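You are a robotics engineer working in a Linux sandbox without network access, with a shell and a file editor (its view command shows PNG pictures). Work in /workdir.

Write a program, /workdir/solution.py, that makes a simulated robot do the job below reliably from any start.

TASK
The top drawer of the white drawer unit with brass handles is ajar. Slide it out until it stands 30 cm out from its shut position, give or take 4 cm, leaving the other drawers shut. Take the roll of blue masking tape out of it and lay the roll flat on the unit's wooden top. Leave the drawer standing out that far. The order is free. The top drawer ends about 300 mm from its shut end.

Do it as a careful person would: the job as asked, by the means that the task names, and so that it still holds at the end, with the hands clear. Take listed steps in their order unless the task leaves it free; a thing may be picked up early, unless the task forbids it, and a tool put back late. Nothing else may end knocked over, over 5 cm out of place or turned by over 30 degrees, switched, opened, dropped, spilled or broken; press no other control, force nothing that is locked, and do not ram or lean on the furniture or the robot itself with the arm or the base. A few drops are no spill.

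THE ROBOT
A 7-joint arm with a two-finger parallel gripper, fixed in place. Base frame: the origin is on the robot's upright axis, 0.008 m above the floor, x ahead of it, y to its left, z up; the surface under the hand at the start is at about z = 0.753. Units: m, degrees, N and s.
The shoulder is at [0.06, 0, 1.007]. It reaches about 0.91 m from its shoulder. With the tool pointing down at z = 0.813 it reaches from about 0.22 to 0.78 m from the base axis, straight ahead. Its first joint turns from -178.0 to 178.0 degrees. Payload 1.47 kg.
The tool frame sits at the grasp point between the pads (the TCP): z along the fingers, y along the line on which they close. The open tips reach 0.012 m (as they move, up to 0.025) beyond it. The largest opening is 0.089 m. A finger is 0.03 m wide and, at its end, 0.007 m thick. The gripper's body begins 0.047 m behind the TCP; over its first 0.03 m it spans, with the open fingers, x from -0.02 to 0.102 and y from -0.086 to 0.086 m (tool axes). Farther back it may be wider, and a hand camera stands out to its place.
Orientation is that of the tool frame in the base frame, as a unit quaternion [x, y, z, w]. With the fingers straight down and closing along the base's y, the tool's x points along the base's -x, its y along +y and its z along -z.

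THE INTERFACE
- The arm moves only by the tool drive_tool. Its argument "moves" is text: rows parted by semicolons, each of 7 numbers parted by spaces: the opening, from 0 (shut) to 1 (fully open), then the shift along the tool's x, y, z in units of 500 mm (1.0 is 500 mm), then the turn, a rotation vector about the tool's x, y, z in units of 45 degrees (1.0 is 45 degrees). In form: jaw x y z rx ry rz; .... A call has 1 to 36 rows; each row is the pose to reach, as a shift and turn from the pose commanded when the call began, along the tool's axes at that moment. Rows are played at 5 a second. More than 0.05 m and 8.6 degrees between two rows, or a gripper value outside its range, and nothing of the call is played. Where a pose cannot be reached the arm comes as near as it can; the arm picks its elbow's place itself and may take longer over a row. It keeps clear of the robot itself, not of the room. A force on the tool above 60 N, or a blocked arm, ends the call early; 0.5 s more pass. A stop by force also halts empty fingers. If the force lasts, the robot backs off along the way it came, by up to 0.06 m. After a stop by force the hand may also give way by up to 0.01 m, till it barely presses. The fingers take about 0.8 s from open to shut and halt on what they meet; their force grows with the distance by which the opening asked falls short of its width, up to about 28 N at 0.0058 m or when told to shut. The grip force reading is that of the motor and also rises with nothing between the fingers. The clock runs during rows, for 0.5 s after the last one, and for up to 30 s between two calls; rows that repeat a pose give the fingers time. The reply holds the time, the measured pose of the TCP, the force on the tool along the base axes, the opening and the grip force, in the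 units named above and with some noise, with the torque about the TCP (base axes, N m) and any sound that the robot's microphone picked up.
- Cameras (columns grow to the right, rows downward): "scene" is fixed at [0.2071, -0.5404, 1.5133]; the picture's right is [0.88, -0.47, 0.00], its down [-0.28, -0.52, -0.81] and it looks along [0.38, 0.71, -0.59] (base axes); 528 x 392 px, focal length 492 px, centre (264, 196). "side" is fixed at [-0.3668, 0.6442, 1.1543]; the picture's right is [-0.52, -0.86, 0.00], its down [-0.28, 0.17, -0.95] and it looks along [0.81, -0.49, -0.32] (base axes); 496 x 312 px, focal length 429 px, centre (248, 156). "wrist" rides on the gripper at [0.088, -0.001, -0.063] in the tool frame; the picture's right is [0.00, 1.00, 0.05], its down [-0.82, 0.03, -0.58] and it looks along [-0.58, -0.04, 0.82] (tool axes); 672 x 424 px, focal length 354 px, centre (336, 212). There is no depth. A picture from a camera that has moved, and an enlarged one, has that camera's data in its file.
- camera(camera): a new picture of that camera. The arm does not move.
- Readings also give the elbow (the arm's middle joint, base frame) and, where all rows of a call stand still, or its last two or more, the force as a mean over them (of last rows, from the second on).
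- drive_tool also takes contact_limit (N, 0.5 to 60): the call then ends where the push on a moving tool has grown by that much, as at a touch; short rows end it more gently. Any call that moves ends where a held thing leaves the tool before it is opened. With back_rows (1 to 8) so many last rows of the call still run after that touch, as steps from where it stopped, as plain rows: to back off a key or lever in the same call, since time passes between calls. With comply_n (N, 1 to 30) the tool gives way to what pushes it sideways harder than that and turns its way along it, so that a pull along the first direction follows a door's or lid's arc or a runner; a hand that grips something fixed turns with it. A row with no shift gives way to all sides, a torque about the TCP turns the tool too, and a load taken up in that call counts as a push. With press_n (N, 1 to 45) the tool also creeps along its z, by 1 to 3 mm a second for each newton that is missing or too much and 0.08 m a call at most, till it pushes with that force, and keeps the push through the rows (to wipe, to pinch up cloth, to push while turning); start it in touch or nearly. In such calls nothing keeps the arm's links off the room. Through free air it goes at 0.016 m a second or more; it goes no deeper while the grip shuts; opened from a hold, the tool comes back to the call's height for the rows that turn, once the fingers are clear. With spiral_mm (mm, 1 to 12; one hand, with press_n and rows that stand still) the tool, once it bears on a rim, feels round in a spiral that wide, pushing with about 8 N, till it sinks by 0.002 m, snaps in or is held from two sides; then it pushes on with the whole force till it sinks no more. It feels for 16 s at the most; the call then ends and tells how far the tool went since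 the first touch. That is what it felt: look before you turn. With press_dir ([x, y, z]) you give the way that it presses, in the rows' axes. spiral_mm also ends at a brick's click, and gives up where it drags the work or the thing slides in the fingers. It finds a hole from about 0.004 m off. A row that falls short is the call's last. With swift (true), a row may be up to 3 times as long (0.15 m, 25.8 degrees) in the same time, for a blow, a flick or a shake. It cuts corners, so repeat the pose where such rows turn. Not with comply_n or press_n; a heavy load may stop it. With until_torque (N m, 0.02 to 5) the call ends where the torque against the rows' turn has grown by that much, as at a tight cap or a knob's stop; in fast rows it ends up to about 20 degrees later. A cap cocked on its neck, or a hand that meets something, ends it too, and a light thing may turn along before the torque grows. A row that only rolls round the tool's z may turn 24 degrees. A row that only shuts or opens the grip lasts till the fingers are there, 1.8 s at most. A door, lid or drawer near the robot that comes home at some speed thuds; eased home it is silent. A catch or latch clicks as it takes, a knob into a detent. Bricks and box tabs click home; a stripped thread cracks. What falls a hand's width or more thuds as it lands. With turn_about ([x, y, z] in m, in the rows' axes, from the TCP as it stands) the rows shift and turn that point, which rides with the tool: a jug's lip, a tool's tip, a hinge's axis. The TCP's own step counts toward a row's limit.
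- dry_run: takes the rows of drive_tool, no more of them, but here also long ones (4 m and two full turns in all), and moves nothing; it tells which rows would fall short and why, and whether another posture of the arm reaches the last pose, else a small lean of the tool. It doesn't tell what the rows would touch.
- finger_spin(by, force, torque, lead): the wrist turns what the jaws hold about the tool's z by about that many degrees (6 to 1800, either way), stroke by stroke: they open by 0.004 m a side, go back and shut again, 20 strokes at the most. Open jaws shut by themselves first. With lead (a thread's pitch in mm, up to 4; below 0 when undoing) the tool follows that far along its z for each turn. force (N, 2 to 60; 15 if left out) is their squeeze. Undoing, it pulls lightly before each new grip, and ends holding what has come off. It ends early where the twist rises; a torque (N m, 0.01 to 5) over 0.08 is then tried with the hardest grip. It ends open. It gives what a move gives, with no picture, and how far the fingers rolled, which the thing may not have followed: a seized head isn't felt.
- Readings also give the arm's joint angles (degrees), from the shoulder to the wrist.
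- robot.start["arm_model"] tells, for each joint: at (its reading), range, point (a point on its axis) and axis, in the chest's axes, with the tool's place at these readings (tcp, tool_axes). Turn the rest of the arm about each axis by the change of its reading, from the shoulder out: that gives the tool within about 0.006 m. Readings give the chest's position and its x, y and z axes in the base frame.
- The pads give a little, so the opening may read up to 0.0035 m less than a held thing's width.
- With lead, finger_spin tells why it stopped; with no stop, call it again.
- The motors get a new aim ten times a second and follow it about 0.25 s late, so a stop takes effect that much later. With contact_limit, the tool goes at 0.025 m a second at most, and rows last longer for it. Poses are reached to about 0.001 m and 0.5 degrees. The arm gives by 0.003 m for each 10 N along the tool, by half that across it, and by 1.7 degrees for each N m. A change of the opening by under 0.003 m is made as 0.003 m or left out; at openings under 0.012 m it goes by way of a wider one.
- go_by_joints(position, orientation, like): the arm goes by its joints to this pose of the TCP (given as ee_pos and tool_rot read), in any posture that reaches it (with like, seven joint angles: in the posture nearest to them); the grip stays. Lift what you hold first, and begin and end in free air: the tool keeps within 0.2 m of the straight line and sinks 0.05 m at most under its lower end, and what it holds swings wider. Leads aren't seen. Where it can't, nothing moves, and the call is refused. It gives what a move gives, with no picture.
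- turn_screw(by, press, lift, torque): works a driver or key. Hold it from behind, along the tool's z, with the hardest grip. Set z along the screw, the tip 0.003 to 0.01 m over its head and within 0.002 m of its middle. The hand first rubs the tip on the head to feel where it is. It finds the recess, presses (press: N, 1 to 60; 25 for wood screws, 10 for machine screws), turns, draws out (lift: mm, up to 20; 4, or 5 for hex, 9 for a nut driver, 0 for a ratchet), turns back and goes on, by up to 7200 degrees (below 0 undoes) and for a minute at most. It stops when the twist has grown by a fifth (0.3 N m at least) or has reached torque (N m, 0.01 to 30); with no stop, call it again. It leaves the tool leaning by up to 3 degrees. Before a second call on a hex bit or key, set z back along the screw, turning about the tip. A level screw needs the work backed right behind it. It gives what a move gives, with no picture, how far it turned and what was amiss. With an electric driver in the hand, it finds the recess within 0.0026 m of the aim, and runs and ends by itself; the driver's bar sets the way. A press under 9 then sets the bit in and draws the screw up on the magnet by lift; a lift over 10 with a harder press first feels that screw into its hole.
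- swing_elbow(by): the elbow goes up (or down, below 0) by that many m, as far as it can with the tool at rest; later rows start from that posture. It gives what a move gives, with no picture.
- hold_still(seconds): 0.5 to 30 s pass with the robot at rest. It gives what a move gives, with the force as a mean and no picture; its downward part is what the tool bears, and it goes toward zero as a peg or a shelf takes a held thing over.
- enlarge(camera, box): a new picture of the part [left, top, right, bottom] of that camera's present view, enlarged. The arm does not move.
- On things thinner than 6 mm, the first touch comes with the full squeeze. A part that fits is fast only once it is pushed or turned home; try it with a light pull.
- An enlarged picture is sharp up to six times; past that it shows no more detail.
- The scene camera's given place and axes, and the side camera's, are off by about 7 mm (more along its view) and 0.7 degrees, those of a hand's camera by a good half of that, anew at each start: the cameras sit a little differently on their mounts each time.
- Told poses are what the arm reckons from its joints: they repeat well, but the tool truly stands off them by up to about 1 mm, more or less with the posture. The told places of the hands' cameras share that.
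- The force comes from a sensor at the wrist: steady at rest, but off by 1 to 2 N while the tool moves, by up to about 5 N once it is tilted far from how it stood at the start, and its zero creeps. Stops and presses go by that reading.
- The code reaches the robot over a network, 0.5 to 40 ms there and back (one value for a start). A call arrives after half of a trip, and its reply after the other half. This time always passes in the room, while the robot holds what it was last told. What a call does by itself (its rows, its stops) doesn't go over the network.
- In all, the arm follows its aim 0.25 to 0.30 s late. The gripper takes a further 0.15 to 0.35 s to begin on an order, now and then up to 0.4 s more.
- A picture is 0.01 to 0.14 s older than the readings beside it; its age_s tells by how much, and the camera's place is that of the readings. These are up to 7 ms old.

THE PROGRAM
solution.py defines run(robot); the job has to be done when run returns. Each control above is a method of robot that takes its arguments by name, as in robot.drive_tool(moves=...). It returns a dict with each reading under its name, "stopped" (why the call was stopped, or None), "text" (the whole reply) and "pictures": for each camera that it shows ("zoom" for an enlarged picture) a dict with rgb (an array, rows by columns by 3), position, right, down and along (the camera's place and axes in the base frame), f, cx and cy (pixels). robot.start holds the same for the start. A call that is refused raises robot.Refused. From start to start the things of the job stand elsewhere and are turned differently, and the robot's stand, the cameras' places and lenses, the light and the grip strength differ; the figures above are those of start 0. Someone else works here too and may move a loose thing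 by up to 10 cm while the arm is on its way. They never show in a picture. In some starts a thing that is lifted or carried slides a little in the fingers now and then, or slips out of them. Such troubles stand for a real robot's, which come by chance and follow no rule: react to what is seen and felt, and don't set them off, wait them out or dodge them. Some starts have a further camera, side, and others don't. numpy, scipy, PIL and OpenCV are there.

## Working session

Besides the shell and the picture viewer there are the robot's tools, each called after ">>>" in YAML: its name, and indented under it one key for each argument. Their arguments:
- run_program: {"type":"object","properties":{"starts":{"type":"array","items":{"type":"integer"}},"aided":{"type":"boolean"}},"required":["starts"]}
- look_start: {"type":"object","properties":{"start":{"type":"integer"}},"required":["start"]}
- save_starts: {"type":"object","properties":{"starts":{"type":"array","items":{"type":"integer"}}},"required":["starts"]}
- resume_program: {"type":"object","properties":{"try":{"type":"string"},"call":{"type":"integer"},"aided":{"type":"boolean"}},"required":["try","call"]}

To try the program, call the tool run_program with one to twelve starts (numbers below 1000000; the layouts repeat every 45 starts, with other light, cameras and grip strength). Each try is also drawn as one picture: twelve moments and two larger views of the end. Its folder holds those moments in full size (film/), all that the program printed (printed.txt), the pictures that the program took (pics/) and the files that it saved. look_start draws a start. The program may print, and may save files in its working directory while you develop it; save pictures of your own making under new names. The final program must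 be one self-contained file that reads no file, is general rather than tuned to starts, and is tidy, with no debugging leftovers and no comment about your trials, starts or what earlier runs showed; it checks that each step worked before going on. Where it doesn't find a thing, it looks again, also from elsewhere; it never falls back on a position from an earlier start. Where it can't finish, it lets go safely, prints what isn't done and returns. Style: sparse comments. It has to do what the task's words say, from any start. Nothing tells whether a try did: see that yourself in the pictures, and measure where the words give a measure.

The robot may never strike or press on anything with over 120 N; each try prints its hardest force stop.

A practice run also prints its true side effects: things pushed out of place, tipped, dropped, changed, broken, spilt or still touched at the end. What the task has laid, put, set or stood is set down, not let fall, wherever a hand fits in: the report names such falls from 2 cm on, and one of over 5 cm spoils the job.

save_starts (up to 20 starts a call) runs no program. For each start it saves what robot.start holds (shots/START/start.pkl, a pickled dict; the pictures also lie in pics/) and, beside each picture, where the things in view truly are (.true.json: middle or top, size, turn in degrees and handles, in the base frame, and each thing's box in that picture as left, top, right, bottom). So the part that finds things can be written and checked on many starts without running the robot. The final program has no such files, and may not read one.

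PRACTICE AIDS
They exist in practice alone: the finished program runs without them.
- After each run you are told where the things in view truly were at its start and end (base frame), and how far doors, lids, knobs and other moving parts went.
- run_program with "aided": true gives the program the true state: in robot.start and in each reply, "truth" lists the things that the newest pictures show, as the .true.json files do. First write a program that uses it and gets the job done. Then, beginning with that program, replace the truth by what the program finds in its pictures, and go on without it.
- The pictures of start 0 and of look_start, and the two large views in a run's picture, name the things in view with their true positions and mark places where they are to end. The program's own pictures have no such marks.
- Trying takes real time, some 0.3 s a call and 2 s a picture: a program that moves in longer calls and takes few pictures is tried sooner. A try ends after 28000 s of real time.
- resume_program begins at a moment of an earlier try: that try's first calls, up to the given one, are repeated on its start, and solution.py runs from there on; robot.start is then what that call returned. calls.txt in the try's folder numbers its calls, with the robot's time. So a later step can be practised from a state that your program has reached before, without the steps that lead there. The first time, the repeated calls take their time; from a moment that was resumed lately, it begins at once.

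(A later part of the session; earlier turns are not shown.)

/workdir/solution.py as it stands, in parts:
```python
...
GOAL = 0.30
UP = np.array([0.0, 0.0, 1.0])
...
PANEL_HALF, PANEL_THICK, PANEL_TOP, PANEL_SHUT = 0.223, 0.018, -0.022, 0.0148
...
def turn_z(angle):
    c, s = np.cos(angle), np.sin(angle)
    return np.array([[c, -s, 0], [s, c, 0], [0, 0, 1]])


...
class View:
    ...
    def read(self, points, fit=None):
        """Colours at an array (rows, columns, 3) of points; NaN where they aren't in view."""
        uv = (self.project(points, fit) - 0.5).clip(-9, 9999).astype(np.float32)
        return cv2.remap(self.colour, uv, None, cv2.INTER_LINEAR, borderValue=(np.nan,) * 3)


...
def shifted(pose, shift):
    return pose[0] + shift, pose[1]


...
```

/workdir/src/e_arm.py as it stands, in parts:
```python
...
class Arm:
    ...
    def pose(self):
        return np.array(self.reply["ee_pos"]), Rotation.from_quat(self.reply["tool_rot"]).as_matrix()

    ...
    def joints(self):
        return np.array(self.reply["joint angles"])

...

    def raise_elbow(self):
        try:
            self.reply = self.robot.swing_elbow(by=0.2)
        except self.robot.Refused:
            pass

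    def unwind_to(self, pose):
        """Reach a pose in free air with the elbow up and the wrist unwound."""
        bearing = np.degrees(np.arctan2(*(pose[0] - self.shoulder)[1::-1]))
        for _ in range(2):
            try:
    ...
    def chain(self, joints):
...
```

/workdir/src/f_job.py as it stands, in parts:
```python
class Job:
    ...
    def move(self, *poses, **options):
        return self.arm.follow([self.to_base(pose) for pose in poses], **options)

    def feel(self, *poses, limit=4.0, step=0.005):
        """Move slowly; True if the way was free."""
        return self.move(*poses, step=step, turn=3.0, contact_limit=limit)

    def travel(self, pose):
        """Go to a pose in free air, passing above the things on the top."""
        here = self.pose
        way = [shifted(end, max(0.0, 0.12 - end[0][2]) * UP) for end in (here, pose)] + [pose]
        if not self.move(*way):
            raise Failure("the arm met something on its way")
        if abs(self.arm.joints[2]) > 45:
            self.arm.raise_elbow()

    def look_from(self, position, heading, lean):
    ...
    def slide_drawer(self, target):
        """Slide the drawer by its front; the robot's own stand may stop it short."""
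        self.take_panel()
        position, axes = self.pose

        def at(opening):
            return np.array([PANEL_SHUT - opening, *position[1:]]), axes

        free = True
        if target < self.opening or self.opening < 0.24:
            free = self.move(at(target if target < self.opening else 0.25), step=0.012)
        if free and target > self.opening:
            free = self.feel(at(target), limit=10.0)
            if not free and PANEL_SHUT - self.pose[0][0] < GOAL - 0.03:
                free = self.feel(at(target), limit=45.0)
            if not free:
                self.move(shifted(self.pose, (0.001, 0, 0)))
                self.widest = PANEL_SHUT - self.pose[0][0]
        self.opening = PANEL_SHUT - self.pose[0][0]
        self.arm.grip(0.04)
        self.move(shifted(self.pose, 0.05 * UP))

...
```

```bash
cd /workdir && python3 - <<'E'
import re
p='src/e_arm.py'; s=open(p).read()
s=s.replace('''    def raise_elbow(self):
        try:
            self.reply = self.robot.swing_elbow(by=0.2)
        except self.robot.Refused:
            pass
''','''    def raise_elbow(self):
        """Bring the elbow back up if it has swung out to one side."""
        pivots = self.chain(self.joints)[2] - self.shoulder
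        sideways = np.cross(UP, pivots[4])
        if abs(pivots[3] @ sideways) > 0.12 * np.linalg.norm(sideways):
            try:
                self.reply = self.robot.swing_elbow(by=0.2)
            except self.robot.Refused:
                pass
''')
open(p,'w').write(s)
p='src/f_job.py'; s=open(p).read()
s=s.replace('''        if abs(self.arm.joints[2]) > 45:
            self.arm.raise_elbow()
''','''        self.arm.raise_elbow()
''')
s=s.replace('''        free = True
        if target < self.opening or self.opening < 0.24:
            free = self.move(at(target if target < self.opening else 0.25), step=0.012)
        if free and target > self.opening:
            free = self.feel(at(target), limit=10.0)
            if not free and PANEL_SHUT - self.pose[0][0] < GOAL - 0.03:
                free = self.feel(at(target), limit=45.0)
            if not free:
                self.move(shifted(self.pose, (0.001, 0, 0)))
                self.widest = PANEL_SHUT - self.pose[0][0]
''','''        if target < self.opening or self.opening < 0.24:
            self.move(at(target if target < self.opening else 0.25), step=0.012)
        if target > self.opening:
            free = self.feel(at(target), limit=8.0)
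            if not free and PANEL_SHUT - self.pose[0][0] < GOAL - 0.03:
                free = self.feel(at(target), limit=30.0)
            if not free or np.dot(self.arm.reply["force"], turn_z(self.fit[3])[:, 0]) > 6:
                self.move(shifted(self.pose, (0.002, 0, 0)))
                self.widest = PANEL_SHUT - self.pose[0][0]
''')
open(p,'w').write(s)
E
cat src/*.py trace.py > solution.py
```

```text
(no output)
```

>>> run_program:
  starts: [7,12,6,0,3,17]

```text
start 7: the program ran to its end; ended at 107 s after 60 calls; force stops 0; side effects: none; picture: runs/023_start7/film.png
truly, at the start (base frame, m): top drawer middle [0.61, -0.345, 0.691], slid to 0.06 (shut 0.0, open 0.475); masking tape middle [0.594, -0.299, 0.69], turned -151.0 degrees; top of the drawer unit top [0.699, -0.443, 0.784], turned -138.0 degrees; weighing cup middle [0.638, -0.26, 0.81], turned -108.0 degrees
truly, at the end (base frame, m): top drawer middle [0.448, -0.165, 0.691], slid to 0.3017 (shut 0.0, open 0.475); masking tape middle [0.76, -0.262, 0.796], turned 170.0 degrees; top of the drawer unit top [0.699, -0.443, 0.784], turned -138.0 degrees; weighing cup middle [0.638, -0.26, 0.81], turned -108.0 degrees; clothes peg's jaw middle [0.373, -0.242, 0.689], turned to -0.0 degrees (shut 0.0, open 14.0); clothes peg middle [0.377, -0.237, 0.682], turned -133.0 degrees; clothes peg's jaw middle [0.392, -0.263, 0.689], turned to -0.0 degrees (shut 0.0, open 14.0); clothes peg middle [0.398, -0.259, 0.682], turned -142.0 degrees; clothes peg's jaw middle [0.413, -0.286, 0.689], turned to -0.0 degrees (shut 0.0, open 14.0); pencil middle [0.593, -0.102, 0.683], turned -51.0 degrees; clothes peg middle [0.418, -0.281, 0.682], turned -130.0 degrees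; kitchen scale tare button middle [0.433, -0.423, 0.804], slid to -0.0 (shut 0.0, open 0.002); ruler middle [0.621, -0.198, 0.68], turned -52.0 degrees; kitchen scale middle [0.529, -0.457, 0.793], turned -142.0 degrees
truly, parts that move: top drawer slides from 0 (shut) to 475 (open) mm: 60 at the start, 60 to 301.7 on the way, 301.7 at the end; kitchen scale tare button slides from 0 (shut) to 2 (open) mm: -0 at the start, -0 to -0 on the way, -0 at the end; dial turns from 0 (shut) to 355 (open) degrees: 0 at the start, 0 to 0 on the way, 0 at the end; curing box lid turns from 0 (shut) to 105 (open) degrees: -0 at the start, -0 to -0 on the way, -0 at the end; turntable platter turns from 0 (shut) to 360 (open) degrees: 0 at the start, 0 to 0 on the way, 0 at the end; third drawer slides from 0 (shut) to 475 (open) mm: 0 at the start, 0 to 0 on the way, 0 at the end; clothes peg's jaw turns from 0 (shut) to 14 (open) degrees: -0 at the start, -0 to -0 on the way, -0 at the end; clothes peg's jaw turns from 0 (shut) to 14 (open) degrees: -0 at the start, -0 to -0 on the way, -0 at the end
Done: the roll lies on the top and the drawer stands 30 cm out.

start 12: the program ran to its end; ended at 108 s after 60 calls; force stops 0; side effects: none; picture: runs/023_start12/film.png
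truly, at the start (base frame, m): top drawer middle [0.625, -0.292, 0.678], slid to 0.06 (shut 0.0, open 0.475); top of the drawer unit top [0.712, -0.392, 0.771], turned -139.0 degrees; weighing cup middle [0.651, -0.19, 0.796], turned -176.0 degrees; kitchen scale tare button middle [0.456, -0.255, 0.79], slid to -0.0 (shut 0.0, open 0.002); pencil middle [0.685, -0.131, 0.669], turned -49.0 degrees; model grit tub lid middle [0.757, -0.248, 0.826], turned -165.0 degrees; kitchen scale middle [0.52, -0.335, 0.78], turned -174.0 degrees; model grit tub middle [0.758, -0.251, 0.799], turned -165.0 degrees; clothes peg's jaw middle [0.445, -0.245, 0.676], turned to -0.0 degrees (shut 0.0, open 14.0); clothes peg's jaw middle [0.464, -0.267, 0.676], turned to -0.0 degrees (shut 0.0, open 14.0); ruler middle [0.687, -0.215, 0.667], turned -45.0 degrees; clothes peg middle [0.469, -0.263, 0.669], turned -143.0 degrees; clothes peg middle [0.489, -0.286, 0.669], turned -131.0 degrees
truly, at the end (base frame, m): top drawer middle [0.469, -0.11, 0.678], slid to 0.2996 (shut 0.0, open 0.475); masking tape middle [0.69, -0.362, 0.783], turned 55.0 degrees; top of the drawer unit top [0.712, -0.392, 0.771], turned -139.0 degrees; kitchen scale tare button middle [0.456, -0.255, 0.79], slid to -0.0 (shut 0.0, open 0.002); weighing cup middle [0.651, -0.19, 0.796], turned -176.0 degrees; ruler middle [0.531, -0.033, 0.667], turned -45.0 degrees; clothes peg's jaw middle [0.328, -0.109, 0.676], turned to -0.0 degrees (shut 0.0, open 14.0); clothes peg's jaw middle [0.308, -0.085, 0.676], turned to -0.0 degrees (shut 0.0, open 14.0); clothes peg middle [0.333, -0.104, 0.669], turned -131.0 degrees; pencil middle [0.529, 0.051, 0.669], turned -49.0 degrees; clothes peg's jaw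 middle [0.289, -0.063, 0.676], turned to -0.0 degrees (shut 0.0, open 14.0); clothes peg middle [0.313, -0.081, 0.669], turned -143.0 degrees; clothes peg middle [0.294, -0.058, 0.669], turned -134.0 degrees; kitchen scale middle [0.52, -0.335, 0.78], turned -174.0 degrees; model grit tub lid middle [0.757, -0.248, 0.826], turned -165.0 degrees; model grit tub middle [0.758, -0.251, 0.799], turned -165.0 degrees
truly, parts that move: top drawer slides from 0 (shut) to 475 (open) mm: 60 at the start, 58.7 to 299.6 on the way, 299.6 at the end; kitchen scale tare button slides from 0 (shut) to 2 (open) mm: -0 at the start, -0 to -0 on the way, -0 at the end; clothes peg's jaw turns from 0 (shut) to 14 (open) degrees: -0 at the start, -0 to -0 on the way, -0 at the end; clothes peg's jaw turns from 0 (shut) to 14 (open) degrees: -0 at the start, -0 to -0 on the way, -0 at the end; clothes peg's jaw turns from 0 (shut) to 14 (open) degrees: -0 at the start, -0 to -0 on the way, -0 at the end; dial turns from 0 (shut) to 355 (open) degrees: 0 at the start, 0 to 0 on the way, 0 at the end; curing box lid turns from 0 (shut) to 105 (open) degrees: -0 at the start, -0 to -0 on the way, -0 at the end; turntable platter turns from 0 (shut) to 360 (open) degrees: 0 at the start, 0 to 0 on the way, 0 at the end
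Done: the roll lies on the top and the drawer stands 30 cm out.

start 6: the program ran to its end; ended at 152 s after 78 calls; force stops 0; side effects: none; picture: runs/023_start6/film.png
truly, at the start (base frame, m): top drawer middle [0.654, 0.243, 0.681], slid to 0.06 (shut 0.0, open 0.475); masking tape middle [0.537, 0.246, 0.682], turned -15.0 degrees; top of the drawer unit top [0.787, 0.234, 0.774], turned -94.0 degrees; kitchen scale tare button middle [0.544, 0.147, 0.793], slid to -0.0 (shut 0.0, open 0.002); weighing cup middle [0.623, 0.333, 0.799], turned -77.0 degrees
truly, at the end (base frame, m): top drawer middle [0.405, 0.262, 0.681], slid to 0.3095 (shut 0.0, open 0.475); masking tape middle [0.57, 0.427, 0.788], turned 44.0 degrees; top of the drawer unit top [0.787, 0.234, 0.774], turned -94.0 degrees; kitchen scale tare button middle [0.544, 0.147, 0.793], slid to -0.0 (shut 0.0, open 0.002); clothes peg's jaw middle [0.397, 0.156, 0.679], turned to -0.0 degrees (shut 0.0, open 14.0); weighing cup middle [0.623, 0.333, 0.799], turned -77.0 degrees; clothes peg's jaw middle [0.426, 0.153, 0.679], turned to -0.0 degrees (shut 0.0, open 14.0); clothes peg middle [0.397, 0.162, 0.672], turned -89.0 degrees; clothes peg middle [0.427, 0.16, 0.672], turned -98.0 degrees; clothes peg's jaw middle [0.457, 0.151, 0.679], turned to -0.0 degrees (shut 0.0, open 14.0); clothes peg middle [0.457, 0.158, 0.672], turned -86.0 degrees; pencil middle [0.5, 0.391, 0.673], turned -23.0 degrees; ruler middle [0.551, 0.323, 0.67], turned -13.0 degrees; kitchen scale middle [0.645, 0.132, 0.783], turned -131.0 degrees; model grit tub lid middle [0.738, 0.311, 0.829], turned -118.0 degrees; model grit tub middle [0.741, 0.31, 0.802], turned -118.0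 degrees
truly, parts that move: top drawer slides from 0 (shut) to 475 (open) mm: 60 at the start, 59.7 to 309.5 on the way, 309.5 at the end; kitchen scale tare button slides from 0 (shut) to 2 (open) mm: -0 at the start, -0 to -0 on the way, -0 at the end; dial turns from 0 (shut) to 355 (open) degrees: 0 at the start, 0 to 0 on the way, 0 at the end; curing box lid turns from 0 (shut) to 105 (open) degrees: -0 at the start, -0 to -0 on the way, -0 at the end; turntable platter turns from 0 (shut) to 360 (open) degrees: 0 at the start, 0 to 0 on the way, 0 at the end; clothes peg's jaw turns from 0 (shut) to 14 (open) degrees: -0 at the start, -0 to -0 on the way, -0 at the end; clothes peg's jaw turns from 0 (shut) to 14 (open) degrees: -0 at the start, -0 to -0 on the way, -0 at the end; clothes peg's jaw turns from 0 (shut) to 14 (open) degrees: -0 at the start, -0 to -0 on the way, -0 at the end
Done: the roll lies on the top and the drawer stands 31 cm out.

start 0: the program ran to its end; ended at 246 s after 121 calls; force stops 0; side effects: none; picture: runs/023_start0/film.png
truly, at the start (base frame, m): top drawer middle [0.67, 0.253, 0.677], slid to 0.06 (shut 0.0, open 0.475); top of the drawer unit top [0.802, 0.239, 0.771], turned -96.0 degrees; turntable switch middle [0.52, -0.15, 0.772], turned to -7.0 degrees (shut -7.0, open 7.0); turntable platter middle [0.627, -0.16, 0.787], turned to 0.0 degrees (shut 0.0, open 360.0); display turntable middle [0.623, -0.16, 0.767], turned -96.0 degrees; kitchen scale tare button middle [0.599, 0.16, 0.79], slid to -0.0 (shut 0.0, open 0.002); left turret hatch middle [0.645, -0.372, 0.821], turned to -0.0 degrees (shut 0.0, open 110.0); right turret hatch middle [0.628, -0.399, 0.821], turned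 to -0.0 degrees (shut 0.0, open 110.0); tank turret middle [0.64, -0.387, 0.81], turned to -0.0 degrees (shut 0.0, open 90.0); model tank middle [0.64, -0.388, 0.774], turned -34.0 degrees; kitchen scale middle [0.694, 0.196, 0.779], turned -102.0 degrees; UV key middle [0.813, -0.199, 0.792], slid to -0.0 (shut 0.0, open 0.002)
truly, at the end (base frame, m): top drawer middle [0.431, 0.276, 0.677], slid to 0.2995 (shut 0.0, open 0.475); masking tape middle [0.85, 0.067, 0.784], turned 37.0 degrees; top of the drawer unit top [0.802, 0.239, 0.771], turned -96.0 degrees; kitchen scale tare button middle [0.599, 0.16, 0.79], slid to -0.0 (shut 0.0, open 0.002); clothes peg's jaw middle [0.378, 0.174, 0.675], turned to -0.0 degrees (shut 0.0, open 14.0); clothes peg's jaw middle [0.406, 0.171, 0.675], turned to -0.0 degrees (shut 0.0, open 14.0); pencil middle [0.464, 0.393, 0.669], turned -22.0 degrees; clothes peg's jaw middle [0.438, 0.168, 0.675], turned to -0.0 degrees (shut 0.0, open 14.0); clothes peg middle [0.408, 0.178, 0.668], turned -100.0 degrees; weighing cup middle [0.646, 0.386, 0.796], turned -96.0 degrees; clothes peg middle [0.437, 0.175, 0.668], turned -88.0 degrees; ruler middle [0.561, 0.338, 0.666], turned 27.0 degrees; kitchen scale middle [0.694, 0.196, 0.779], turned -102.0 degrees
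truly, parts that move: top drawer slides from 0 (shut) to 475 (open) mm: 60 at the start, 58.7 to 339.1 on the way, 299.5 at the end; turntable switch turns from -7 (shut) to 7 (open) degrees: -7 at the start, -7 to -7 on the way, -7 at the end; turntable platter turns from 0 (shut) to 360 (open) degrees: 0 at the start, 0 to 0 on the way, 0 at the end; kitchen scale tare button slides from 0 (shut) to 2 (open) mm: -0 at the start, -0 to -0 on the way, -0 at the end; left turret hatch turns from 0 (shut) to 110 (open) degrees: -0 at the start, -0 to -0 on the way, -0 at the end; right turret hatch turns from 0 (shut) to 110 (open) degrees: -0 at the start, -0 to -0 on the way, -0 at the end; tank turret turns from 0 (shut) to 90 (open) degrees: -0 at the start, -0 to -0 on the way, -0 at the end; UV key slides from 0 (shut) to 2 (open) mm: -0 at the start, -0 to -0 on the way, -0 at the end
Done: the roll lies on the top and the drawer stands 30 cm out.

start 3: the program ran to its end; ended at 102 s after 65 calls; force stops 0; side effects: none; picture: runs/023_start3/film.png
truly, at the start (base frame, m): top drawer middle [0.616, 0.349, 0.692], slid to 0.06 (shut 0.0, open 0.475); top of the drawer unit top [0.749, 0.359, 0.785], turned -86.0 degrees
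truly, at the end (base frame, m): top drawer middle [0.376, 0.33, 0.692], slid to 0.301 (shut 0.0, open 0.475); top of the drawer unit top [0.749, 0.359, 0.785], turned -86.0 degrees; clothes peg's jaw middle [0.337, 0.22, 0.69], turned to -0.0 degrees (shut 0.0, open 14.0); weighing cup middle [0.568, 0.443, 0.811], turned -67.0 degrees; clothes peg's jaw middle [0.366, 0.222, 0.69], turned to -0.0 degrees (shut 0.0, open 14.0); clothes peg middle [0.336, 0.227, 0.683], turned -81.0 degrees; clothes peg's jaw middle [0.397, 0.225, 0.69], turned to -0.0 degrees (shut 0.0, open 14.0); clothes peg middle [0.366, 0.229, 0.683], turned -90.0 degrees; kitchen scale tare button middle [0.569, 0.208, 0.804], slid to -0.0 (shut 0.0, open 0.002); clothes peg middle [0.396, 0.231, 0.683], turned -78.0 degrees; ruler middle [0.421, 0.439, 0.681], turned 3.0 degrees; pencil middle [0.416, 0.488, 0.684], turned 4.0 degrees; kitchen scale middle [0.636, 0.285, 0.794], turned -74.0 degrees; model grit tub lid middle [0.676, 0.476, 0.84], turned -39.0 degrees; model grit tub middle [0.678, 0.478, 0.813], turned -39.0 degrees
truly, parts that move: top drawer slides from 0 (shut) to 475 (open) mm: 60 at the start, 59.6 to 314.5 on the way, 301 at the end; kitchen scale tare button slides from 0 (shut) to 2 (open) mm: -0 at the start, -0 to -0 on the way, -0 at the end; dial turns from 0 (shut) to 355 (open) degrees: 0 at the start, 0 to 0 on the way, 0 at the end; curing box lid turns from 0 (shut) to 105 (open) degrees: -0 at the start, -0 to -0 on the way, -0 at the end; turntable platter turns from 0 (shut) to 360 (open) degrees: 0 at the start, 0 to 0 on the way, 0 at the end; second drawer slides from 0 (shut) to 475 (open) mm: 0 at the start, 0 to 0 on the way, 0 at the end; clothes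 peg's jaw turns from 0 (shut) to 14 (open) degrees: -0 at the start, -0 to -0 on the way, -0 at the end; clothes peg's jaw turns from 0 (shut) to 14 (open) degrees: -0 at the start, -0 to -0 on the way, -0 at the end
Stopped: the roll lies too far back in the drawer to be reached
Not done: the roll of tape doesn't lie flat on the unit's top.

start 17: the program ran to its end; ended at 142 s after 81 calls; force stops 0; side effects: none; picture: runs/023_start17/film.png
truly, at the start (base frame, m): top drawer middle [0.708, -0.269, 0.687], slid to 0.06 (shut 0.0, open 0.475); top of the drawer unit top [0.808, -0.357, 0.781], turned -131.0 degrees; kitchen scale tare button middle [0.555, -0.34, 0.8], slid to -0.0 (shut 0.0, open 0.002); kitchen scale middle [0.646, -0.294, 0.79], turned -96.0 degrees; weighing cup middle [0.739, -0.096, 0.806], turned -141.0 degrees
truly, at the end (base frame, m): top drawer middle [0.527, -0.111, 0.687], slid to 0.3003 (shut 0.0, open 0.475); masking tape middle [0.86, -0.327, 0.794], turned -26.0 degrees; top of the drawer unit top [0.808, -0.357, 0.781], turned -131.0 degrees; weighing cup middle [0.739, -0.096, 0.806], turned -141.0 degrees; clothes peg's jaw middle [0.409, -0.149, 0.685], turned to -0.0 degrees (shut 0.0, open 14.0); clothes peg's jaw middle [0.387, -0.13, 0.685], turned to -0.0 degrees (shut 0.0, open 14.0); clothes peg's jaw middle [0.432, -0.169, 0.685], turned to -0.0 degrees (shut 0.0, open 14.0); clothes peg middle [0.413, -0.144, 0.678], turned -135.0 degrees; clothes peg middle [0.391, -0.125, 0.678], turned -126.0 degrees; clothes peg middle [0.436, -0.164, 0.678], turned -123.0 degrees; pencil middle [0.608, 0.018, 0.679], turned -41.0 degrees; ruler middle [0.634, -0.058, 0.676], turned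 -41.0 degrees; kitchen scale middle [0.646, -0.294, 0.79], turned -96.0 degrees; kitchen scale tare button middle [0.555, -0.34, 0.8], slid to -0.0 (shut 0.0, open 0.002)
truly, parts that move: top drawer slides from 0 (shut) to 475 (open) mm: 60 at the start, 59.2 to 381.6 on the way, 300.3 at the end; kitchen scale tare button slides from 0 (shut) to 2 (open) mm: -0 at the start, -0 to -0 on the way, -0 at the end; dial turns from 0 (shut) to 355 (open) degrees: 0 at the start, 0 to 0 on the way, 0 at the end; curing box lid turns from 0 (shut) to 105 (open) degrees: -0 at the start, -0 to -0 on the way, -0 at the end; turntable platter turns from 0 (shut) to 360 (open) degrees: 0 at the start, 0 to 0 on the way, 0 at the end; clothes peg's jaw turns from 0 (shut) to 14 (open) degrees: -0 at the start, -0 to -0 on the way, -0 at the end; clothes peg's jaw turns from 0 (shut) to 14 (open) degrees: -0 at the start, -0 to -0 on the way, -0 at the end; clothes peg's jaw turns from 0 (shut) to 14 (open) degrees: -0 at the start, -0 to -0 on the way, -0 at the end
Done: the roll lies on the top and the drawer stands 30 cm out.
```

```bash
cd /workdir; sed -n '/^feel_height/,$p' runs/023_start0/log.txt | cut -c1-150
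```

```text
feel_height None opening 0.059 [ 0.514  0.267  0.77  -0.103  0.003  0.005 -0.005 -0.005  0.001  0.006  0.059]
    46.7 [-0.044  0.059  0.019] miss 0 [-115  -29  151  114   21   42  -60] F [0.1, 0.1, -0.1] w 0.0432   
    49.0 [-0.044  0.06  -0.015] miss 1 [-116  -34  153  113   24   38  -62] F [0.0, 0.2, 0.0] w 0.0432 5.0  
    50.6 [-0.044  0.059 -0.015] miss 0 [-116  -34  153  113   24   39  -62] F [-0.9, -0.8, -0.1] w 0.018   
    54.3 [-0.235  0.058 -0.015] miss 1 [-92 -17 151 140  18  27 -40] F [0.7, -5.2, 3.6] w 0.018   
    56.9 [-0.285  0.058 -0.015] miss 1 [-84 -14 150 144  16  25 -32] F [0.7, -5.1, 2.0] w 0.018 8.0  
    58.7 [-0.285  0.058 -0.015] miss 1 [-84 -14 150 144  16  25 -32] F [0.0, 0.0, -0.1] w 0.0396   
    59.6 [-0.285  0.06   0.034] miss 2 [-80  -4 144 144   5  33 -24] F [0.1, 0.1, -0.3] w 0.0396   
slide_drawer None opening 0.300 
    62.1 [-0.148  0.02   0.22 ] miss 2 [-89  29 132 138  -9  45 -36] F [0.2, 0.3, 0.0] w 0.0396   
  pic 9
 seen opening 0.2987608830024405
 find_roll (None, 0.0)
    67.0 [-0.16 -0.    0.06] miss 0 [-77   1 128 146 -47  34 -73] F [-0.3, 0.6, -1.2] w 0.0396   
  pic 10
    72.0 [-0.15  0.    0.12] miss 0 [-83   7 127 135  -8  49 -25] F [0.0, 0.1, -0.1] w 0.0396   
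 find_roll (array([ 0.11 , -0.08 , -0.106,  0.055]), 0.84)
locate_roll [ 0.11  -0.08  -0.105  0.055] opening 0.300 
    74.8 [-0.286  0.06   0.02 ] miss 1 [-76  -7 141 144   9  31 -27] F [-0.2, 0.4, 0.1] w 0.0696   
    75.8 [-0.285  0.059  0.02 ] miss 0 [-76  -7 141 144   9  31 -27] F [-0.1, 0.3, -0.2] w 0.0696   
    78.1 [-0.284  0.06  -0.016] miss 1 [-79 -15 145 144  20  25 -36] F [0.0, 0.2, 0.0] w 0.0696 5.0  
    79.9 [-0.285  0.06  -0.016] miss 0 [-79 -15 145 144  20  26 -36] F [-1.2, 0.3, 1.1] w 0.018   
    82.5 [-0.324  0.06  -0.016] miss 84 [-72 -13 144 146  18  24 -28] F [0.9, -0.8, -0.2] w 0.018 8.0 in row 11: the force on the tool changed by as m
    83.3 [-0.322  0.06  -0.016] miss 0 [-73 -13 144 146  19  24 -29] F [-0.8, -0.9, 0.1] w 0.018   
    84.9 [-0.322  0.06  -0.016] miss 0 [-73 -13 144 146  19  24 -29] F [0.0, 0.0, -0.2] w 0.0396   
    85.8 [-0.322  0.06   0.034] miss 0 [-66  -2 136 146   3  32 -17] F [0.2, 0.0, -0.4] w 0.0396   
slide_drawer None opening 0.337 
    88.2 [-0.168  0.021  0.22 ] miss 2 [-82  36 128 140 -20  47 -25] F [0.2, 0.3, 0.1] w 0.0396   
  pic 11
 seen opening 0.33595161033268084
 find_roll (array([ 0.072, -0.083, -0.105,  0.056]), 0.98)
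    94.7 [-0.16   0.001  0.06 ] miss 1 [-97   1 148 146 -46  33 -74] F [0.2, 1.2, -1.1] w 0.0396   
  pic 12
    99.7 [-0.15 -0.    0.12] miss 0 [-101    5  144  136   -4   49  -28] F [-0.1, 0.0, 0.2] w 0.0396   
 find_roll (array([ 0.073, -0.083, -0.106,  0.057]), 0.83)
locate_roll [ 0.073 -0.083 -0.105  0.057] opening 0.337 
plan None 0.4s
dragplan (-10, array([ 0.027, -0.083, -0.08 ]), array([-0.062, -0.043, -0.08 ]))
    105.6 [-0.07   0.001  0.12 ] miss 1 [-97  -8 151 132 -61  55 128] F [0.2, 1.1, -1.5] w 0.0   
    107.8 [-0.049 -0.082 -0.017] miss 1 [-103  -24  142  142 -108   29  164] F [0.2, 1.5, -1.9] w 0.0   
    114.3 [ 0.009 -0.08  -0.051] miss 1 [-125  -39  168  133 -116   58  175] F [0.4, 1.4, -2.1] w 0.0 3.0  
    115.8 [ 0.009 -0.079 -0.055] miss 8 [-127  -40  170  133 -116   60  175] F [-0.8, 1.4, 0.2] w 0.0 3.0 in row 5: the force on the tool changed by a
    121.2 [-0.072 -0.041 -0.056] miss 5 [-124  -28  171  138 -104   41  163] F [0.2, 1.2, -1.8] w 0.0   
    122.9 [-0.072 -0.041 -0.027] miss 1 [-112  -24  159  140  -99   36  159] F [0.2, 1.4, -1.7] w 0.0 8.0  
    125.1 [-0.07  0.    0.12] miss 1 [-95  -9 148 132 -60  55 127] F [0.3, 1.0, -1.6] w 0.0   
draw_out None opening 0.337 
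    129.4 [-0.169  0.02   0.22 ] miss 0 [-69  50 120 139 -39  55 -11] F [0.3, 0.4, 0.1] w 0.0   
  pic 13
 seen opening 0.33695161033268084
 find_roll (array([ 0.008, -0.076, -0.105,  0.059]), 0.83)
    135.9 [-0.16  -0.001  0.059] miss 1 [-97   1 148 146 -46  33 -74] F [0.4, 0.4, -0.7] w 0.0   
  pic 14
    141.0 [-0.15  0.    0.12] miss 0 [-98   6 141 135  -5  49 -28] F [0.1, -0.1, 0.1] w 0.0   
 find_roll (array([ 0.008, -0.074, -0.104,  0.06 ]), 0.86)
locate_roll [ 0.008 -0.074 -0.105  0.06 ] opening 0.337 
plan None 1.0s
dragplan (-10, array([-0.041, -0.074, -0.079]), array([-0.076, -0.054, -0.079]))
    146.9 [-0.07  -0.     0.121] miss 1 [-99  -8 152 132 -61  56 128] F [0.3, 1.1, -1.6] w 0.0   
    149.0 [-0.09  -0.073 -0.016] miss 1 [-100  -20  146  147 -101   34  162] F [0.2, 1.3, -1.6] w 0.0   
    155.6 [-0.051 -0.073 -0.043] miss 1 [-105  -30  146  139 -108   29  168] F [0.4, 1.4, -1.8] w 0.0 3.0  
    157.3 [-0.052 -0.073 -0.051] miss 6 [-105  -31  146  138 -109   28  170] F [0.1, 1.3, -1.0] w 0.0 3.0 in row 6: the force on the tool changed by a
    162.7 [-0.083 -0.052 -0.051] miss 2 [-100  -30  148  140 -101   31  167] F [1.9, 0.1, 2.9] w 0.0   
    164.5 [-0.086 -0.052 -0.029] miss 4 [-98 -25 146 142 -98  32 162] F [0.3, 1.3, -1.8] w 0.0 8.0  
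    166.6 [-0.069  0.     0.12 ] miss 1 [-90  -9 144 132 -60  54 127] F [0.3, 0.9, -1.5] w 0.0   
draw_out None opening 0.337 
    171.0 [-0.169  0.02   0.221] miss 1 [-68  51 119 138 -40  56 -10] F [0.3, 0.2, 0.1] w 0.0   
  pic 15
 seen opening 0.33795161033268084
 find_roll (array([-0.02 , -0.064, -0.105,  0.06 ]), 0.81)
    177.9 [-0.16  -0.     0.059] miss 1 [-95   1 146 146 -47  33 -73] F [0.2, 1.0, -0.8] w 0.0   
  pic 16
    182.9 [-0.15  0.    0.12] miss 1 [-99   6 142 135  -5  49 -28] F [0.1, 0.2, -0.1] w 0.0   
 find_roll (array([-0.021, -0.064, -0.106,  0.06 ]), 0.85)
locate_roll [-0.021 -0.064 -0.105  0.06 ] opening 0.337 
plan ((-30, 20), (-45, 20), array([ 0.352, -0.168,  0.   ,  0.06 ]), 'h 0.090') 1.9s
    190.7 [-0.104 -0.097 -0.004] miss 1 [-112   -9  145  150  -41   20  107] F [0.3, 0.9, -0.8] w 0.0452   
  pic 17
 find_roll (array([-0.021, -0.067, -0.105,  0.06 ]), 0.87)
    197.4 [-0.047 -0.101 -0.072] miss 0 [-124  -29  150  140  -37    8  104] F [0.1, 0.8, -0.7] w 0.0452 4.0  
    198.9 [-0.047 -0.101 -0.072] miss 0 [-124  -29  151  140  -37    8  104] F [-0.1, 0.5, -0.7] w 0.0224   
pick True opening 0.337 
    207.6 [ 0.315 -0.197  0.122] miss 2 [-158  -62  144   45   16   67   52] F [0.0, 0.6, -2.2] w 0.0224   
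    213.3 [ 0.317 -0.197  0.034] miss 9 [-156  -68  143   51   20   57   53] F [0.1, 0.9, -0.7] w 0.0224 3.0 in row 25: the force on the tool changed 
    214.6 [ 0.317 -0.197  0.034] miss 0 [-156  -68  143   51   20   57   53] F [0.0, 0.7, -0.7] w 0.0396   
    217.0 [ 0.306 -0.186  0.075] miss 1 [-153  -63  141   54   20   60   52] F [-0.1, 0.9, -0.7] w 0.0396 15.0  
lay True opening 0.337 
    219.9 [ 0.24  -0.179  0.2  ] miss 1 [-148  -22  153  109   25   13  -16] F [0.4, 1.6, -1.5] w 0.0396   
  pic 18
    222.8 [ 0.24 -0.02  0.2 ] miss 0 [-127  -35  140   95   23   19    3] F [0.5, 1.7, -1.6] w 0.0396   
  pic 19
 find_roll (array([ 0.356, -0.165,  0.002,  0.06 ]), 0.86)
inspect_top [ 0.356 -0.165  0.002  0.06 ] opening 0.337 
lies_well True opening 0.337 
    225.0 [ 0.24 -0.02  0.2 ] miss 0 [-127  -35  140   95   23   19    3] F [0.4, 1.5, -1.4] w 0.0396   
    228.4 [-0.169  0.019  0.22 ] miss 1 [-110   25  153  141    4   45  -44] F [0.3, 0.7, -0.1] w 0.0396   
  pic 20
 seen opening 0.33795161033268084
    232.4 [-0.322  0.059  0.019] miss 1 [-76  -5 145 146   5  30 -19] F [-0.1, 0.3, -0.2] w 0.0696   
    233.4 [-0.322  0.06   0.02 ] miss 1 [-76  -5 145 146   5  30 -19] F [0.2, 0.4, 0.0] w 0.0696   
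    235.7 [-0.323  0.061 -0.015] miss 1 [-80 -12 151 146  14  24 -25] F [0.0, 0.6, 0.1] w 0.0696 5.0  
    237.5 [-0.323  0.06  -0.015] miss 1 [-80 -12 151 146  14  24 -25] F [-1.2, -1.4, -0.2] w 0.018   
    239.0 [-0.284  0.06  -0.015] miss 1 [-84 -14 150 143  16  26 -33] F [0.8, -0.9, 0.0] w 0.018   
    240.6 [-0.285  0.06  -0.015] miss 0 [-84 -14 150 144  16  26 -33] F [-0.1, 0.4, -0.1] w 0.0396   
    241.5 [-0.285  0.06   0.035] miss 1 [-79  -4 143 143   4  34 -24] F [0.0, 0.3, 0.0] w 0.04   
slide_drawer None opening 0.299 
    243.9 [-0.148  0.019  0.219] miss 2 [-90  29 132 138 -10  45 -35] F [0.2, 0.7, 0.2] w 0.0396   
  pic 21
 seen opening 0.29819095935461604
set_drawer None opening 0.299 
    245.7 [-0.149  0.019  0.219] miss 0 [-90  29 132 138 -10  45 -35] F [0.3, 0.6, 0.1] w 0.0396   
```

```bash
cd /workdir && cat t8.py; ls runs/023_start0/pics | head -50 | tr '\n' ' '
```

```text
from dev import *
import sys
fs=sorted(glob.glob(f'runs/{sys.argv[1]}/pics/*_wrist.png'))[int(sys.argv[2]):int(sys.argv[3])]
sheet([cv2.resize(loadpic(f)['rgb'],(448,283),interpolation=cv2.INTER_AREA) for f in fs],3,'pics/w.png',[os.path.basename(f) for f in fs])
000_scene.json 000_scene.png 000_side.json 000_side.png 000_wrist.json 000_wrist.png 008_wrist.json 008_wrist.png 012_wrist.json 012_wrist.png 016_wrist.json 016_wrist.png 020_wrist.json 020_wrist.png 023_wrist.json 023_wrist.png 027_wrist.json 027_wrist.png 031_wrist.json 031_wrist.png 034_wrist.json 034_wrist.png 050_wrist.json 050_wrist.png 054_wrist.json 054_wrist.png 070_wrist.json 070_wrist.png 074_wrist.json 074_wrist.png 091_wrist.json 091_wrist.png 095_wrist.json 095_wrist.png 111_wrist.json 111_wrist.png 114_wrist.json 114_wrist.png 119_wrist.json 119_wrist.png 131_wrist.json 131_wrist.png 134_wrist.json 134_wrist.png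 138_wrist.json 138_wrist.png 150_wrist.json 150_wrist.png 
```

```bash
cd /workdir && python3 t8.py 023_start0 10 22
```

```text
(no output)
```

View /workdir/pics/w.png

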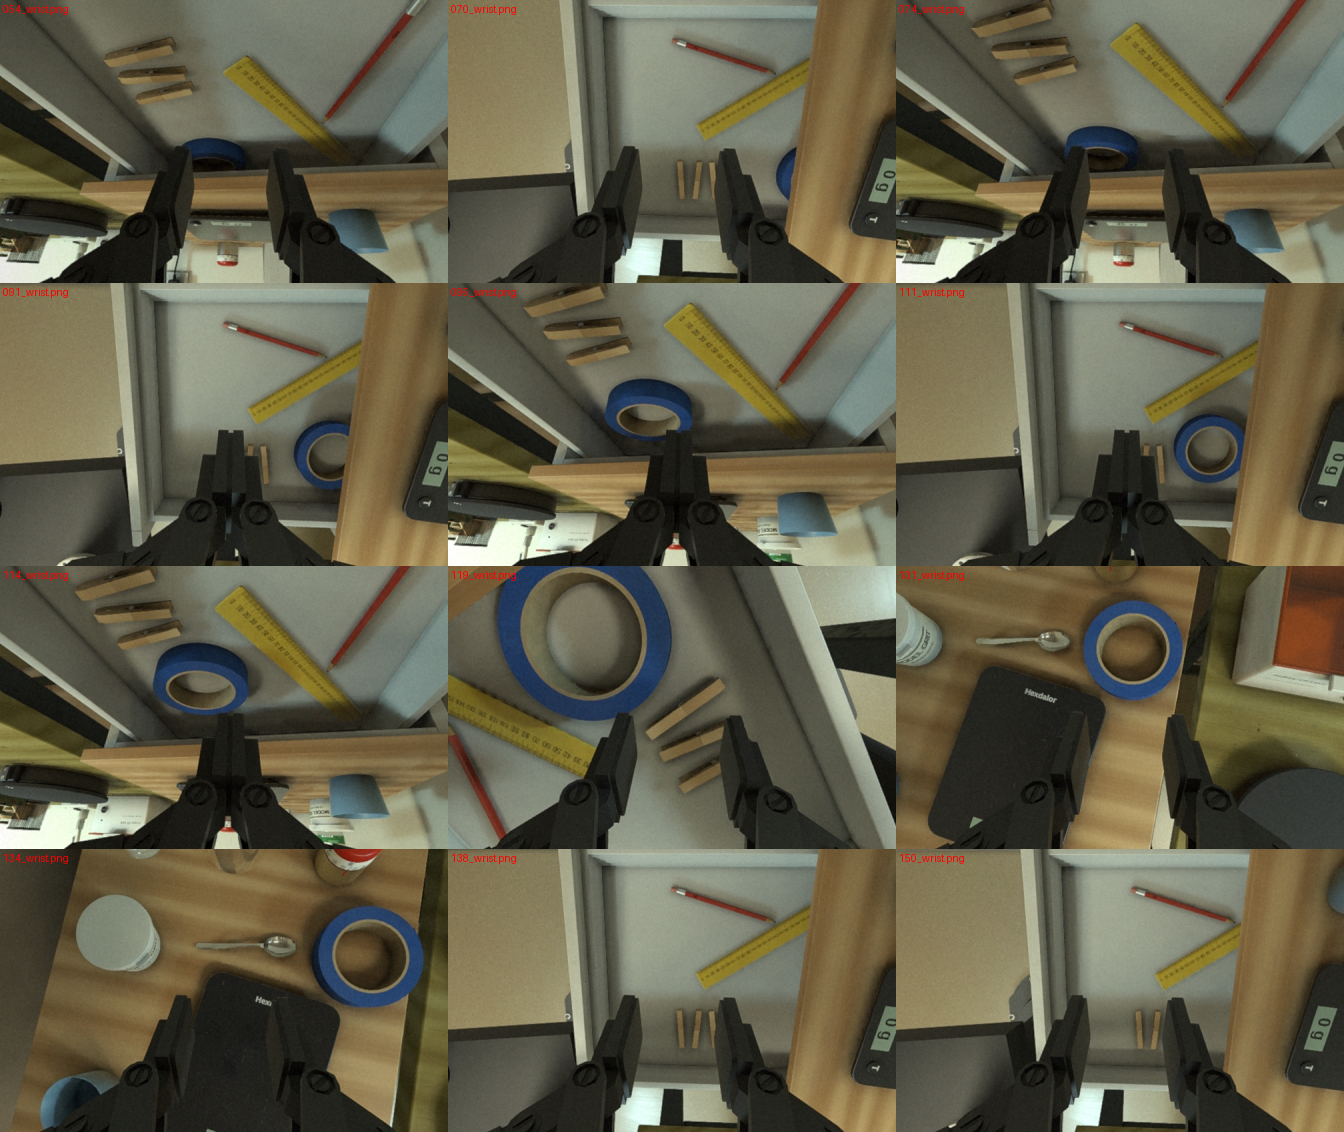

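```bash
cd /workdir; grep -v '^    ' runs/023_start3/log.txt | cut -c1-150 | tail -16; for s in 6 7 12 17; do echo == $s; grep -E '^(plan|locate|inspect|pick|lay|slide| search)' runs/023_start$s/log.txt | cut -c1-150; done; head -22 runs/023_start0/log.txt | cut -c1-130; head -12 runs/023_start0/calls.txt | tr '\n' ';'; cat t18.py dev2.py
```

```text
locate_roll [ 0.138 -0.011 -0.105  0.054] opening 0.300 
slide_drawer None opening 0.312 
  pic 9
 seen opening 0.3113119077423343
 find_roll (None, 0.0)
  pic 10
 find_roll (array([ 0.128, -0.013, -0.107,  0.054]), 0.74)
locate_roll [ 0.128 -0.013 -0.105  0.054] opening 0.312 
plan None 0.4s
dragplan None
  pic 11
 seen opening 0.3123119077423343
slide_drawer None opening 0.300 
  pic 12
 seen opening 0.29946230452705613
set_drawer None opening 0.300 
== 6
 search_unit (4.69, array([ 0.495,  0.256,  0.777, -0.079]))
slide_drawer None opening 0.300 
locate_roll [-0.199 -0.004 -0.105  0.058] opening 0.300 
plan ((-30, 20), (30, 20), array([0.058, 0.18 , 0.   , 0.058]), 'h 0.090') 1.2s
pick True opening 0.300 
lay False opening 0.300 
locate_roll [-0.203 -0.002 -0.105  0.058] opening 0.300 
plan ((-40, 20), (30, 20), array([0.058, 0.18 , 0.   , 0.058]), 'h 0.090') 1.1s
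pick True opening 0.300 
lay False opening 0.300 
locate_roll [-0.19   0.006 -0.105  0.059] opening 0.309 
plan ((-10, 20), (30, 20), array([0.058, 0.18 , 0.   , 0.059]), 'h 0.090') 1.2s
pick True opening 0.309 
lay True opening 0.309 
inspect_top [0.06  0.177 0.001 0.059] opening 0.309 
== 7
 search_unit (0.87, array([ 0.696, -0.033,  0.777, -0.838]))
 search_unit (1.79, array([ 0.498, -0.221,  0.777, -0.812]))
 search_unit (4.27, array([ 0.502, -0.218,  0.777, -0.838]))
slide_drawer None opening 0.300 
locate_roll [-0.127  0.02  -0.105  0.052] opening 0.300 
plan ((70, 20), (30, 20), array([0.196, 0.168, 0.   , 0.052]), 'h 0.090') 3.1s
pick True opening 0.300 
lay True opening 0.300 
inspect_top [ 0.198  0.168 -0.     0.052] opening 0.300 
== 12
 search_unit (1.44, array([ 0.735, -0.036,  0.777,  1.021]))
 search_unit (2.05, array([ 0.517, -0.175,  0.777, -0.864]))
 search_unit (3.91, array([ 0.517, -0.175,  0.777, -0.864]))
slide_drawer None opening 0.299 
locate_roll [-0.034 -0.055 -0.105  0.053] opening 0.299 
plan ((0, 20), (45, 20), array([0.25 , 0.006, 0.   , 0.053]), 'h 0.090') 2.4s
pick True opening 0.299 
lay True opening 0.299 
inspect_top [0.254 0.004 0.001 0.053] opening 0.299 
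== 17
 search_unit (4.78, array([ 0.59 , -0.168,  0.777, -0.733]))
slide_drawer None opening 0.300 
locate_roll [ 0.034 -0.002 -0.105  0.057] opening 0.300 
slide_drawer None opening 0.380 
locate_roll [-0.043  0.    -0.105  0.057] opening 0.380 
plan ((-20, 45), (0, 45), array([0.31 , 0.054, 0.   , 0.057]), 'h 0.045') 1.2s
pick True opening 0.380 
lay True opening 0.380 
inspect_top [0.311 0.058 0.003 0.058] opening 0.380 
slide_drawer None opening 0.300 
    4.6 [ 0.456 -0.076  1.032] miss 0 [-70 -24  50 120  18  76  19] F [0.0, 0.1, -0.1] w 0.0888   
    5.8 [ 0.456 -0.077  1.032] miss 1 [-65 -22  46 121  16  76   2] F [0.0, 0.2, 0.0] w 0.0888   
    8.6 [ 0.395 -0.156  1.157] miss 1 [-20 -52  -3 144  -5  46   4] F [0.3, 0.9, -1.5] w 0.0888   
  pic 1
 search_unit (2.05, array([ 0.498, -0.242,  0.777, -0.157]))
    12.9 [0.43  0.    1.158] miss 1 [ -2 -52   2 145   3  45  -2] F [0.2, 1.3, -1.7] w 0.0888   
  pic 2
 search_unit (3.1, array([ 0.516,  0.26 ,  0.777, -0.105]))
    17.9 [0.395 0.156 1.157] miss 1 [ 15 -52   7 144  11  46  -8] F [0.4, 1.1, -1.5] w 0.0888   
  pic 3
 search_unit (4.3, array([ 0.516,  0.268,  0.777, -0.105]))
    23.8 [-0.059  0.     0.3  ] miss 1 [-15 -29  51 128  -1  44  44] F [0.2, 1.0, -1.5] w 0.0888   
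  pic 4
 refine_unit (array([ 0.521,  0.271,  0.765, -0.096]), 0.83)
    27.3 [0.12 0.08 0.27] miss 0 [-101  -27  127   98    6   32   26] F [0.2, 1.1, -1.6] w 0.0888   
  pic 5
 refine_unit (array([ 0.522,  0.27 ,  0.765, -0.094]), 0.92)
    30.6 [ 0.21 -0.09  0.25] miss 0 [-119  -26  129  101   13   26   15] F [0.2, 1.4, -1.6] w 0.0888   
  pic 6
 refine_unit (array([ 0.519,  0.27 ,  0.765, -0.101]), 0.86)
    35.5 [0.001 0.001 0.2  ] miss 1 [-125  -10  151  108   15   59  -66] F [0.2, 0.3, -0.2] w 0.0888   
  pic 7
1 4.6 s drive_tool;2 5.8 s drive_tool;3 8.6 s drive_tool;4 9.6 s hold_still;5 9.7 s camera;6 12.9 s drive_tool;7 13.9 s hold_still;8 13.9 s camera;9 17.9 s drive_tool;10 18.9 s hold_still;11 18.9 s camera;12 23.8 s drive_tool;from dev2 import *
class Rb: pass
rb=Rb(); rb.start,th=load_start(4); O,yaw=true_frame(th); job=Job(rb); job.fit=np.r_[O,yaw,np.zeros(7)]; arm=job.arm
for q in ([-9,-44,41,140,13,45,26],[33,-40,0,140,0,45,30]):
  q=np.array(q,float)
  for p,h,l in (*TOP_VIEWS,((0,0,.2),90,10),((-.045,.06,.03),90,0),((-.28,.06,-.015),90,0),((-.15,.02,.22),90,22)):
    q=arm.rehearse([job.to_base((np.array(p),attitude(h,l)))],q)
    if q is None: print(None); break
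    print(np.round(q),arm.chain(q)[2][3])
from dev import *
from scipy.spatial.transform import Rotation
np.set_printoptions(precision=3,suppress=True,linewidth=200)
exec(''.join(open(f).read() for f in sorted(glob.glob('/workdir/src/*.py'))))
def oldviews(r,J,O,yaw):
    fs=sorted(glob.glob(r+'/pics/*_wrist.png'))[1:]; out=[]
    ax=lambda P:np.array([P['right'],P['down'],P['along']]).T
    P=loadpic(fs[0]); Rm=ax(P).T@attitude(np.degrees(yaw),35); tm=ax(P).T@(W(O,yaw,[-.06,0,.3])-P['position'])
    for i,f in enumerate(fs):
        P=loadpic(f)
        v=View(P,P['position']+ax(P)@tm,ax(P)@Rm,.0445 if i==4 else .089); v.rgb=P['rgb']; out.append(v)
    return out
```

```bash
cd /workdir; sed -n '/^locate_roll/,$p' runs/023_start6/log.txt | cut -c1-190 | head -50; grep -v '^    ' runs/023_start3/log.txt | grep -E "feel_h|find_unit"
```

```text
locate_roll [-0.199 -0.004 -0.105  0.058] opening 0.300 
plan ((-30, 20), (30, 20), array([0.058, 0.18 , 0.   , 0.058]), 'h 0.090') 1.2s
    63.3 [-0.189  0.042 -0.005] miss 1 [ 18  15  40 140 -50  40 133] F [0.5, 0.1, 0.3] w 0.0448   
  pic 9
 find_roll (array([-0.2  , -0.005, -0.105,  0.059]), 0.83)
    68.0 [-0.181  0.037 -0.071] miss 1 [ 23  28  31 137 -66  37 145] F [0.3, 0.4, -0.1] w 0.0448 4.0  
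    69.6 [-0.181  0.037 -0.071] miss 0 [ 23  28  31 137 -66  37 145] F [0.3, 0.3, 0.0] w 0.0216   
pick True opening 0.300 
    71.2 [-0.189  0.042  0.005] miss 305 [ 18  13  40 140 -46  41 130] F [0.4, 0.4, 0.0] w 0.0  in row 5: the held thing left the tool; the commande 
lay False opening 0.300 
    76.2 [-0.15  0.02  0.22] miss 1 [ 58 -26 -18 142  10  48 -52] F [0.0, -0.1, 0.3] w 0.0   
  pic 10
 seen opening 0.29867559364507257
 find_roll (array([-0.204, -0.002, -0.105,  0.058]), 0.63)
    79.3 [-0.204 -0.002  0.119] miss 1 [ 59 -19 -13 149   0  46 -58] F [-0.3, 0.1, -0.2] w 0.0   
  pic 11
 find_roll (array([-0.203, -0.002, -0.104,  0.058]), 0.67)
locate_roll [-0.203 -0.002 -0.105  0.058] opening 0.300 
plan ((-40, 20), (30, 20), array([0.058, 0.18 , 0.   , 0.058]), 'h 0.090') 1.1s
    88.5 [-0.187  0.042 -0.004] miss 1 [ 32  14  26 138 -41  41 135] F [-0.2, 0.1, 0.1] w 0.0448   
  pic 12
 find_roll (array([-0.205, -0.002, -0.105,  0.059]), 0.83)
    93.4 [-0.178  0.036 -0.072] miss 1 [ 36  26  19 135 -54  36 146] F [-0.1, 0.5, 0.1] w 0.0448 4.0  
    95.0 [-0.177  0.036 -0.072] miss 1 [ 36  26  19 135 -54  36 147] F [1.8, 0.6, 0.4] w 0.022   
pick True opening 0.300 
    98.3 [-0.158  0.067  0.123] miss 242 [ 30   0  28 130 -25  54 109] F [0.2, 0.1, -0.2] w 0.0  in row 14: the held thing left the tool; the command 
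lay False opening 0.300 
    103.0 [-0.15  0.02  0.22] miss 0 [ 63 -26 -24 142   7  48 -49] F [-0.3, 0.1, -0.1] w 0.0   
  pic 13
 seen opening 0.3086755936450726
 find_roll (array([-0.19 ,  0.006, -0.105,  0.059]), 0.7)
    106.0 [-0.19   0.005  0.12 ] miss 0 [ 66 -16 -20 147  -1  46 -58] F [-0.1, 0.2, -0.1] w 0.0   
  pic 14
 find_roll (array([-0.19 ,  0.006, -0.104,  0.059]), 0.74)
locate_roll [-0.19   0.006 -0.105  0.059] opening 0.309 
plan ((-10, 20), (30, 20), array([0.058, 0.18 , 0.   , 0.059]), 'h 0.090') 1.2s
    114.5 [-0.197  0.052 -0.004] miss 0 [ 36  10  21 144 -50  30 116] F [0.1, -0.1, -0.2] w 0.0452   
  pic 15
 find_roll (array([-0.191,  0.006, -0.105,  0.059]), 0.81)
    119.5 [-0.187  0.051 -0.072] miss 0 [ 43  24  10 139 -70  24 133] F [0.1, 0.1, -0.1] w 0.0452 4.0  
    121.3 [-0.187  0.05  -0.072] miss 0 [ 43  24  10 139 -70  24 133] F [0.1, 0.3, -0.1] w 0.0212   
pick True opening 0.309 
    128.9 [0.031 0.216 0.123] miss 0 [ 30  32  19  92 -25  40  36] F [-0.7, 0.4, -0.8] w 0.0212   
    134.5 [0.032 0.217 0.033] miss 8 [ 33  40  14  95 -30  30  40] F [-0.2, 0.2, 0.6] w 0.0212 3.0 in row 25: the force on the tool changed by as much  
    135.9 [0.032 0.217 0.033] miss 0 [ 33  40  14  95 -30  30  40] F [-0.1, 0.4, 0.1] w 0.0396   
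    138.6 [0.018 0.209 0.076] miss 0 [ 32  33  16  98 -28  33  39] F [-0.4, 0.4, 0.1] w 0.0396 15.0  
lay True opening 0.309 
    141.2 [ 0.007 -0.02   0.2  ] miss 1 [ 22 -12   6 142 -48  18  65] F [0.0, 0.4, -0.3] w 0.0396   
  pic 16
    144.2 [0.007 0.14  0.2  ] miss 1 [ 29   9  18 116 -54  35  81] F [-0.2, 0.4, 0.0] w 0.0396   
find_unit None opening 0.059 [ 0.46   0.337  0.784  0.078  0.     0.    -0.001 -0.002  0.001  0.001  0.059]
feel_height None opening 0.059 [ 0.459  0.337  0.786  0.077 -0.     0.    -0.002 -0.002  0.002  0.001  0.059]
```

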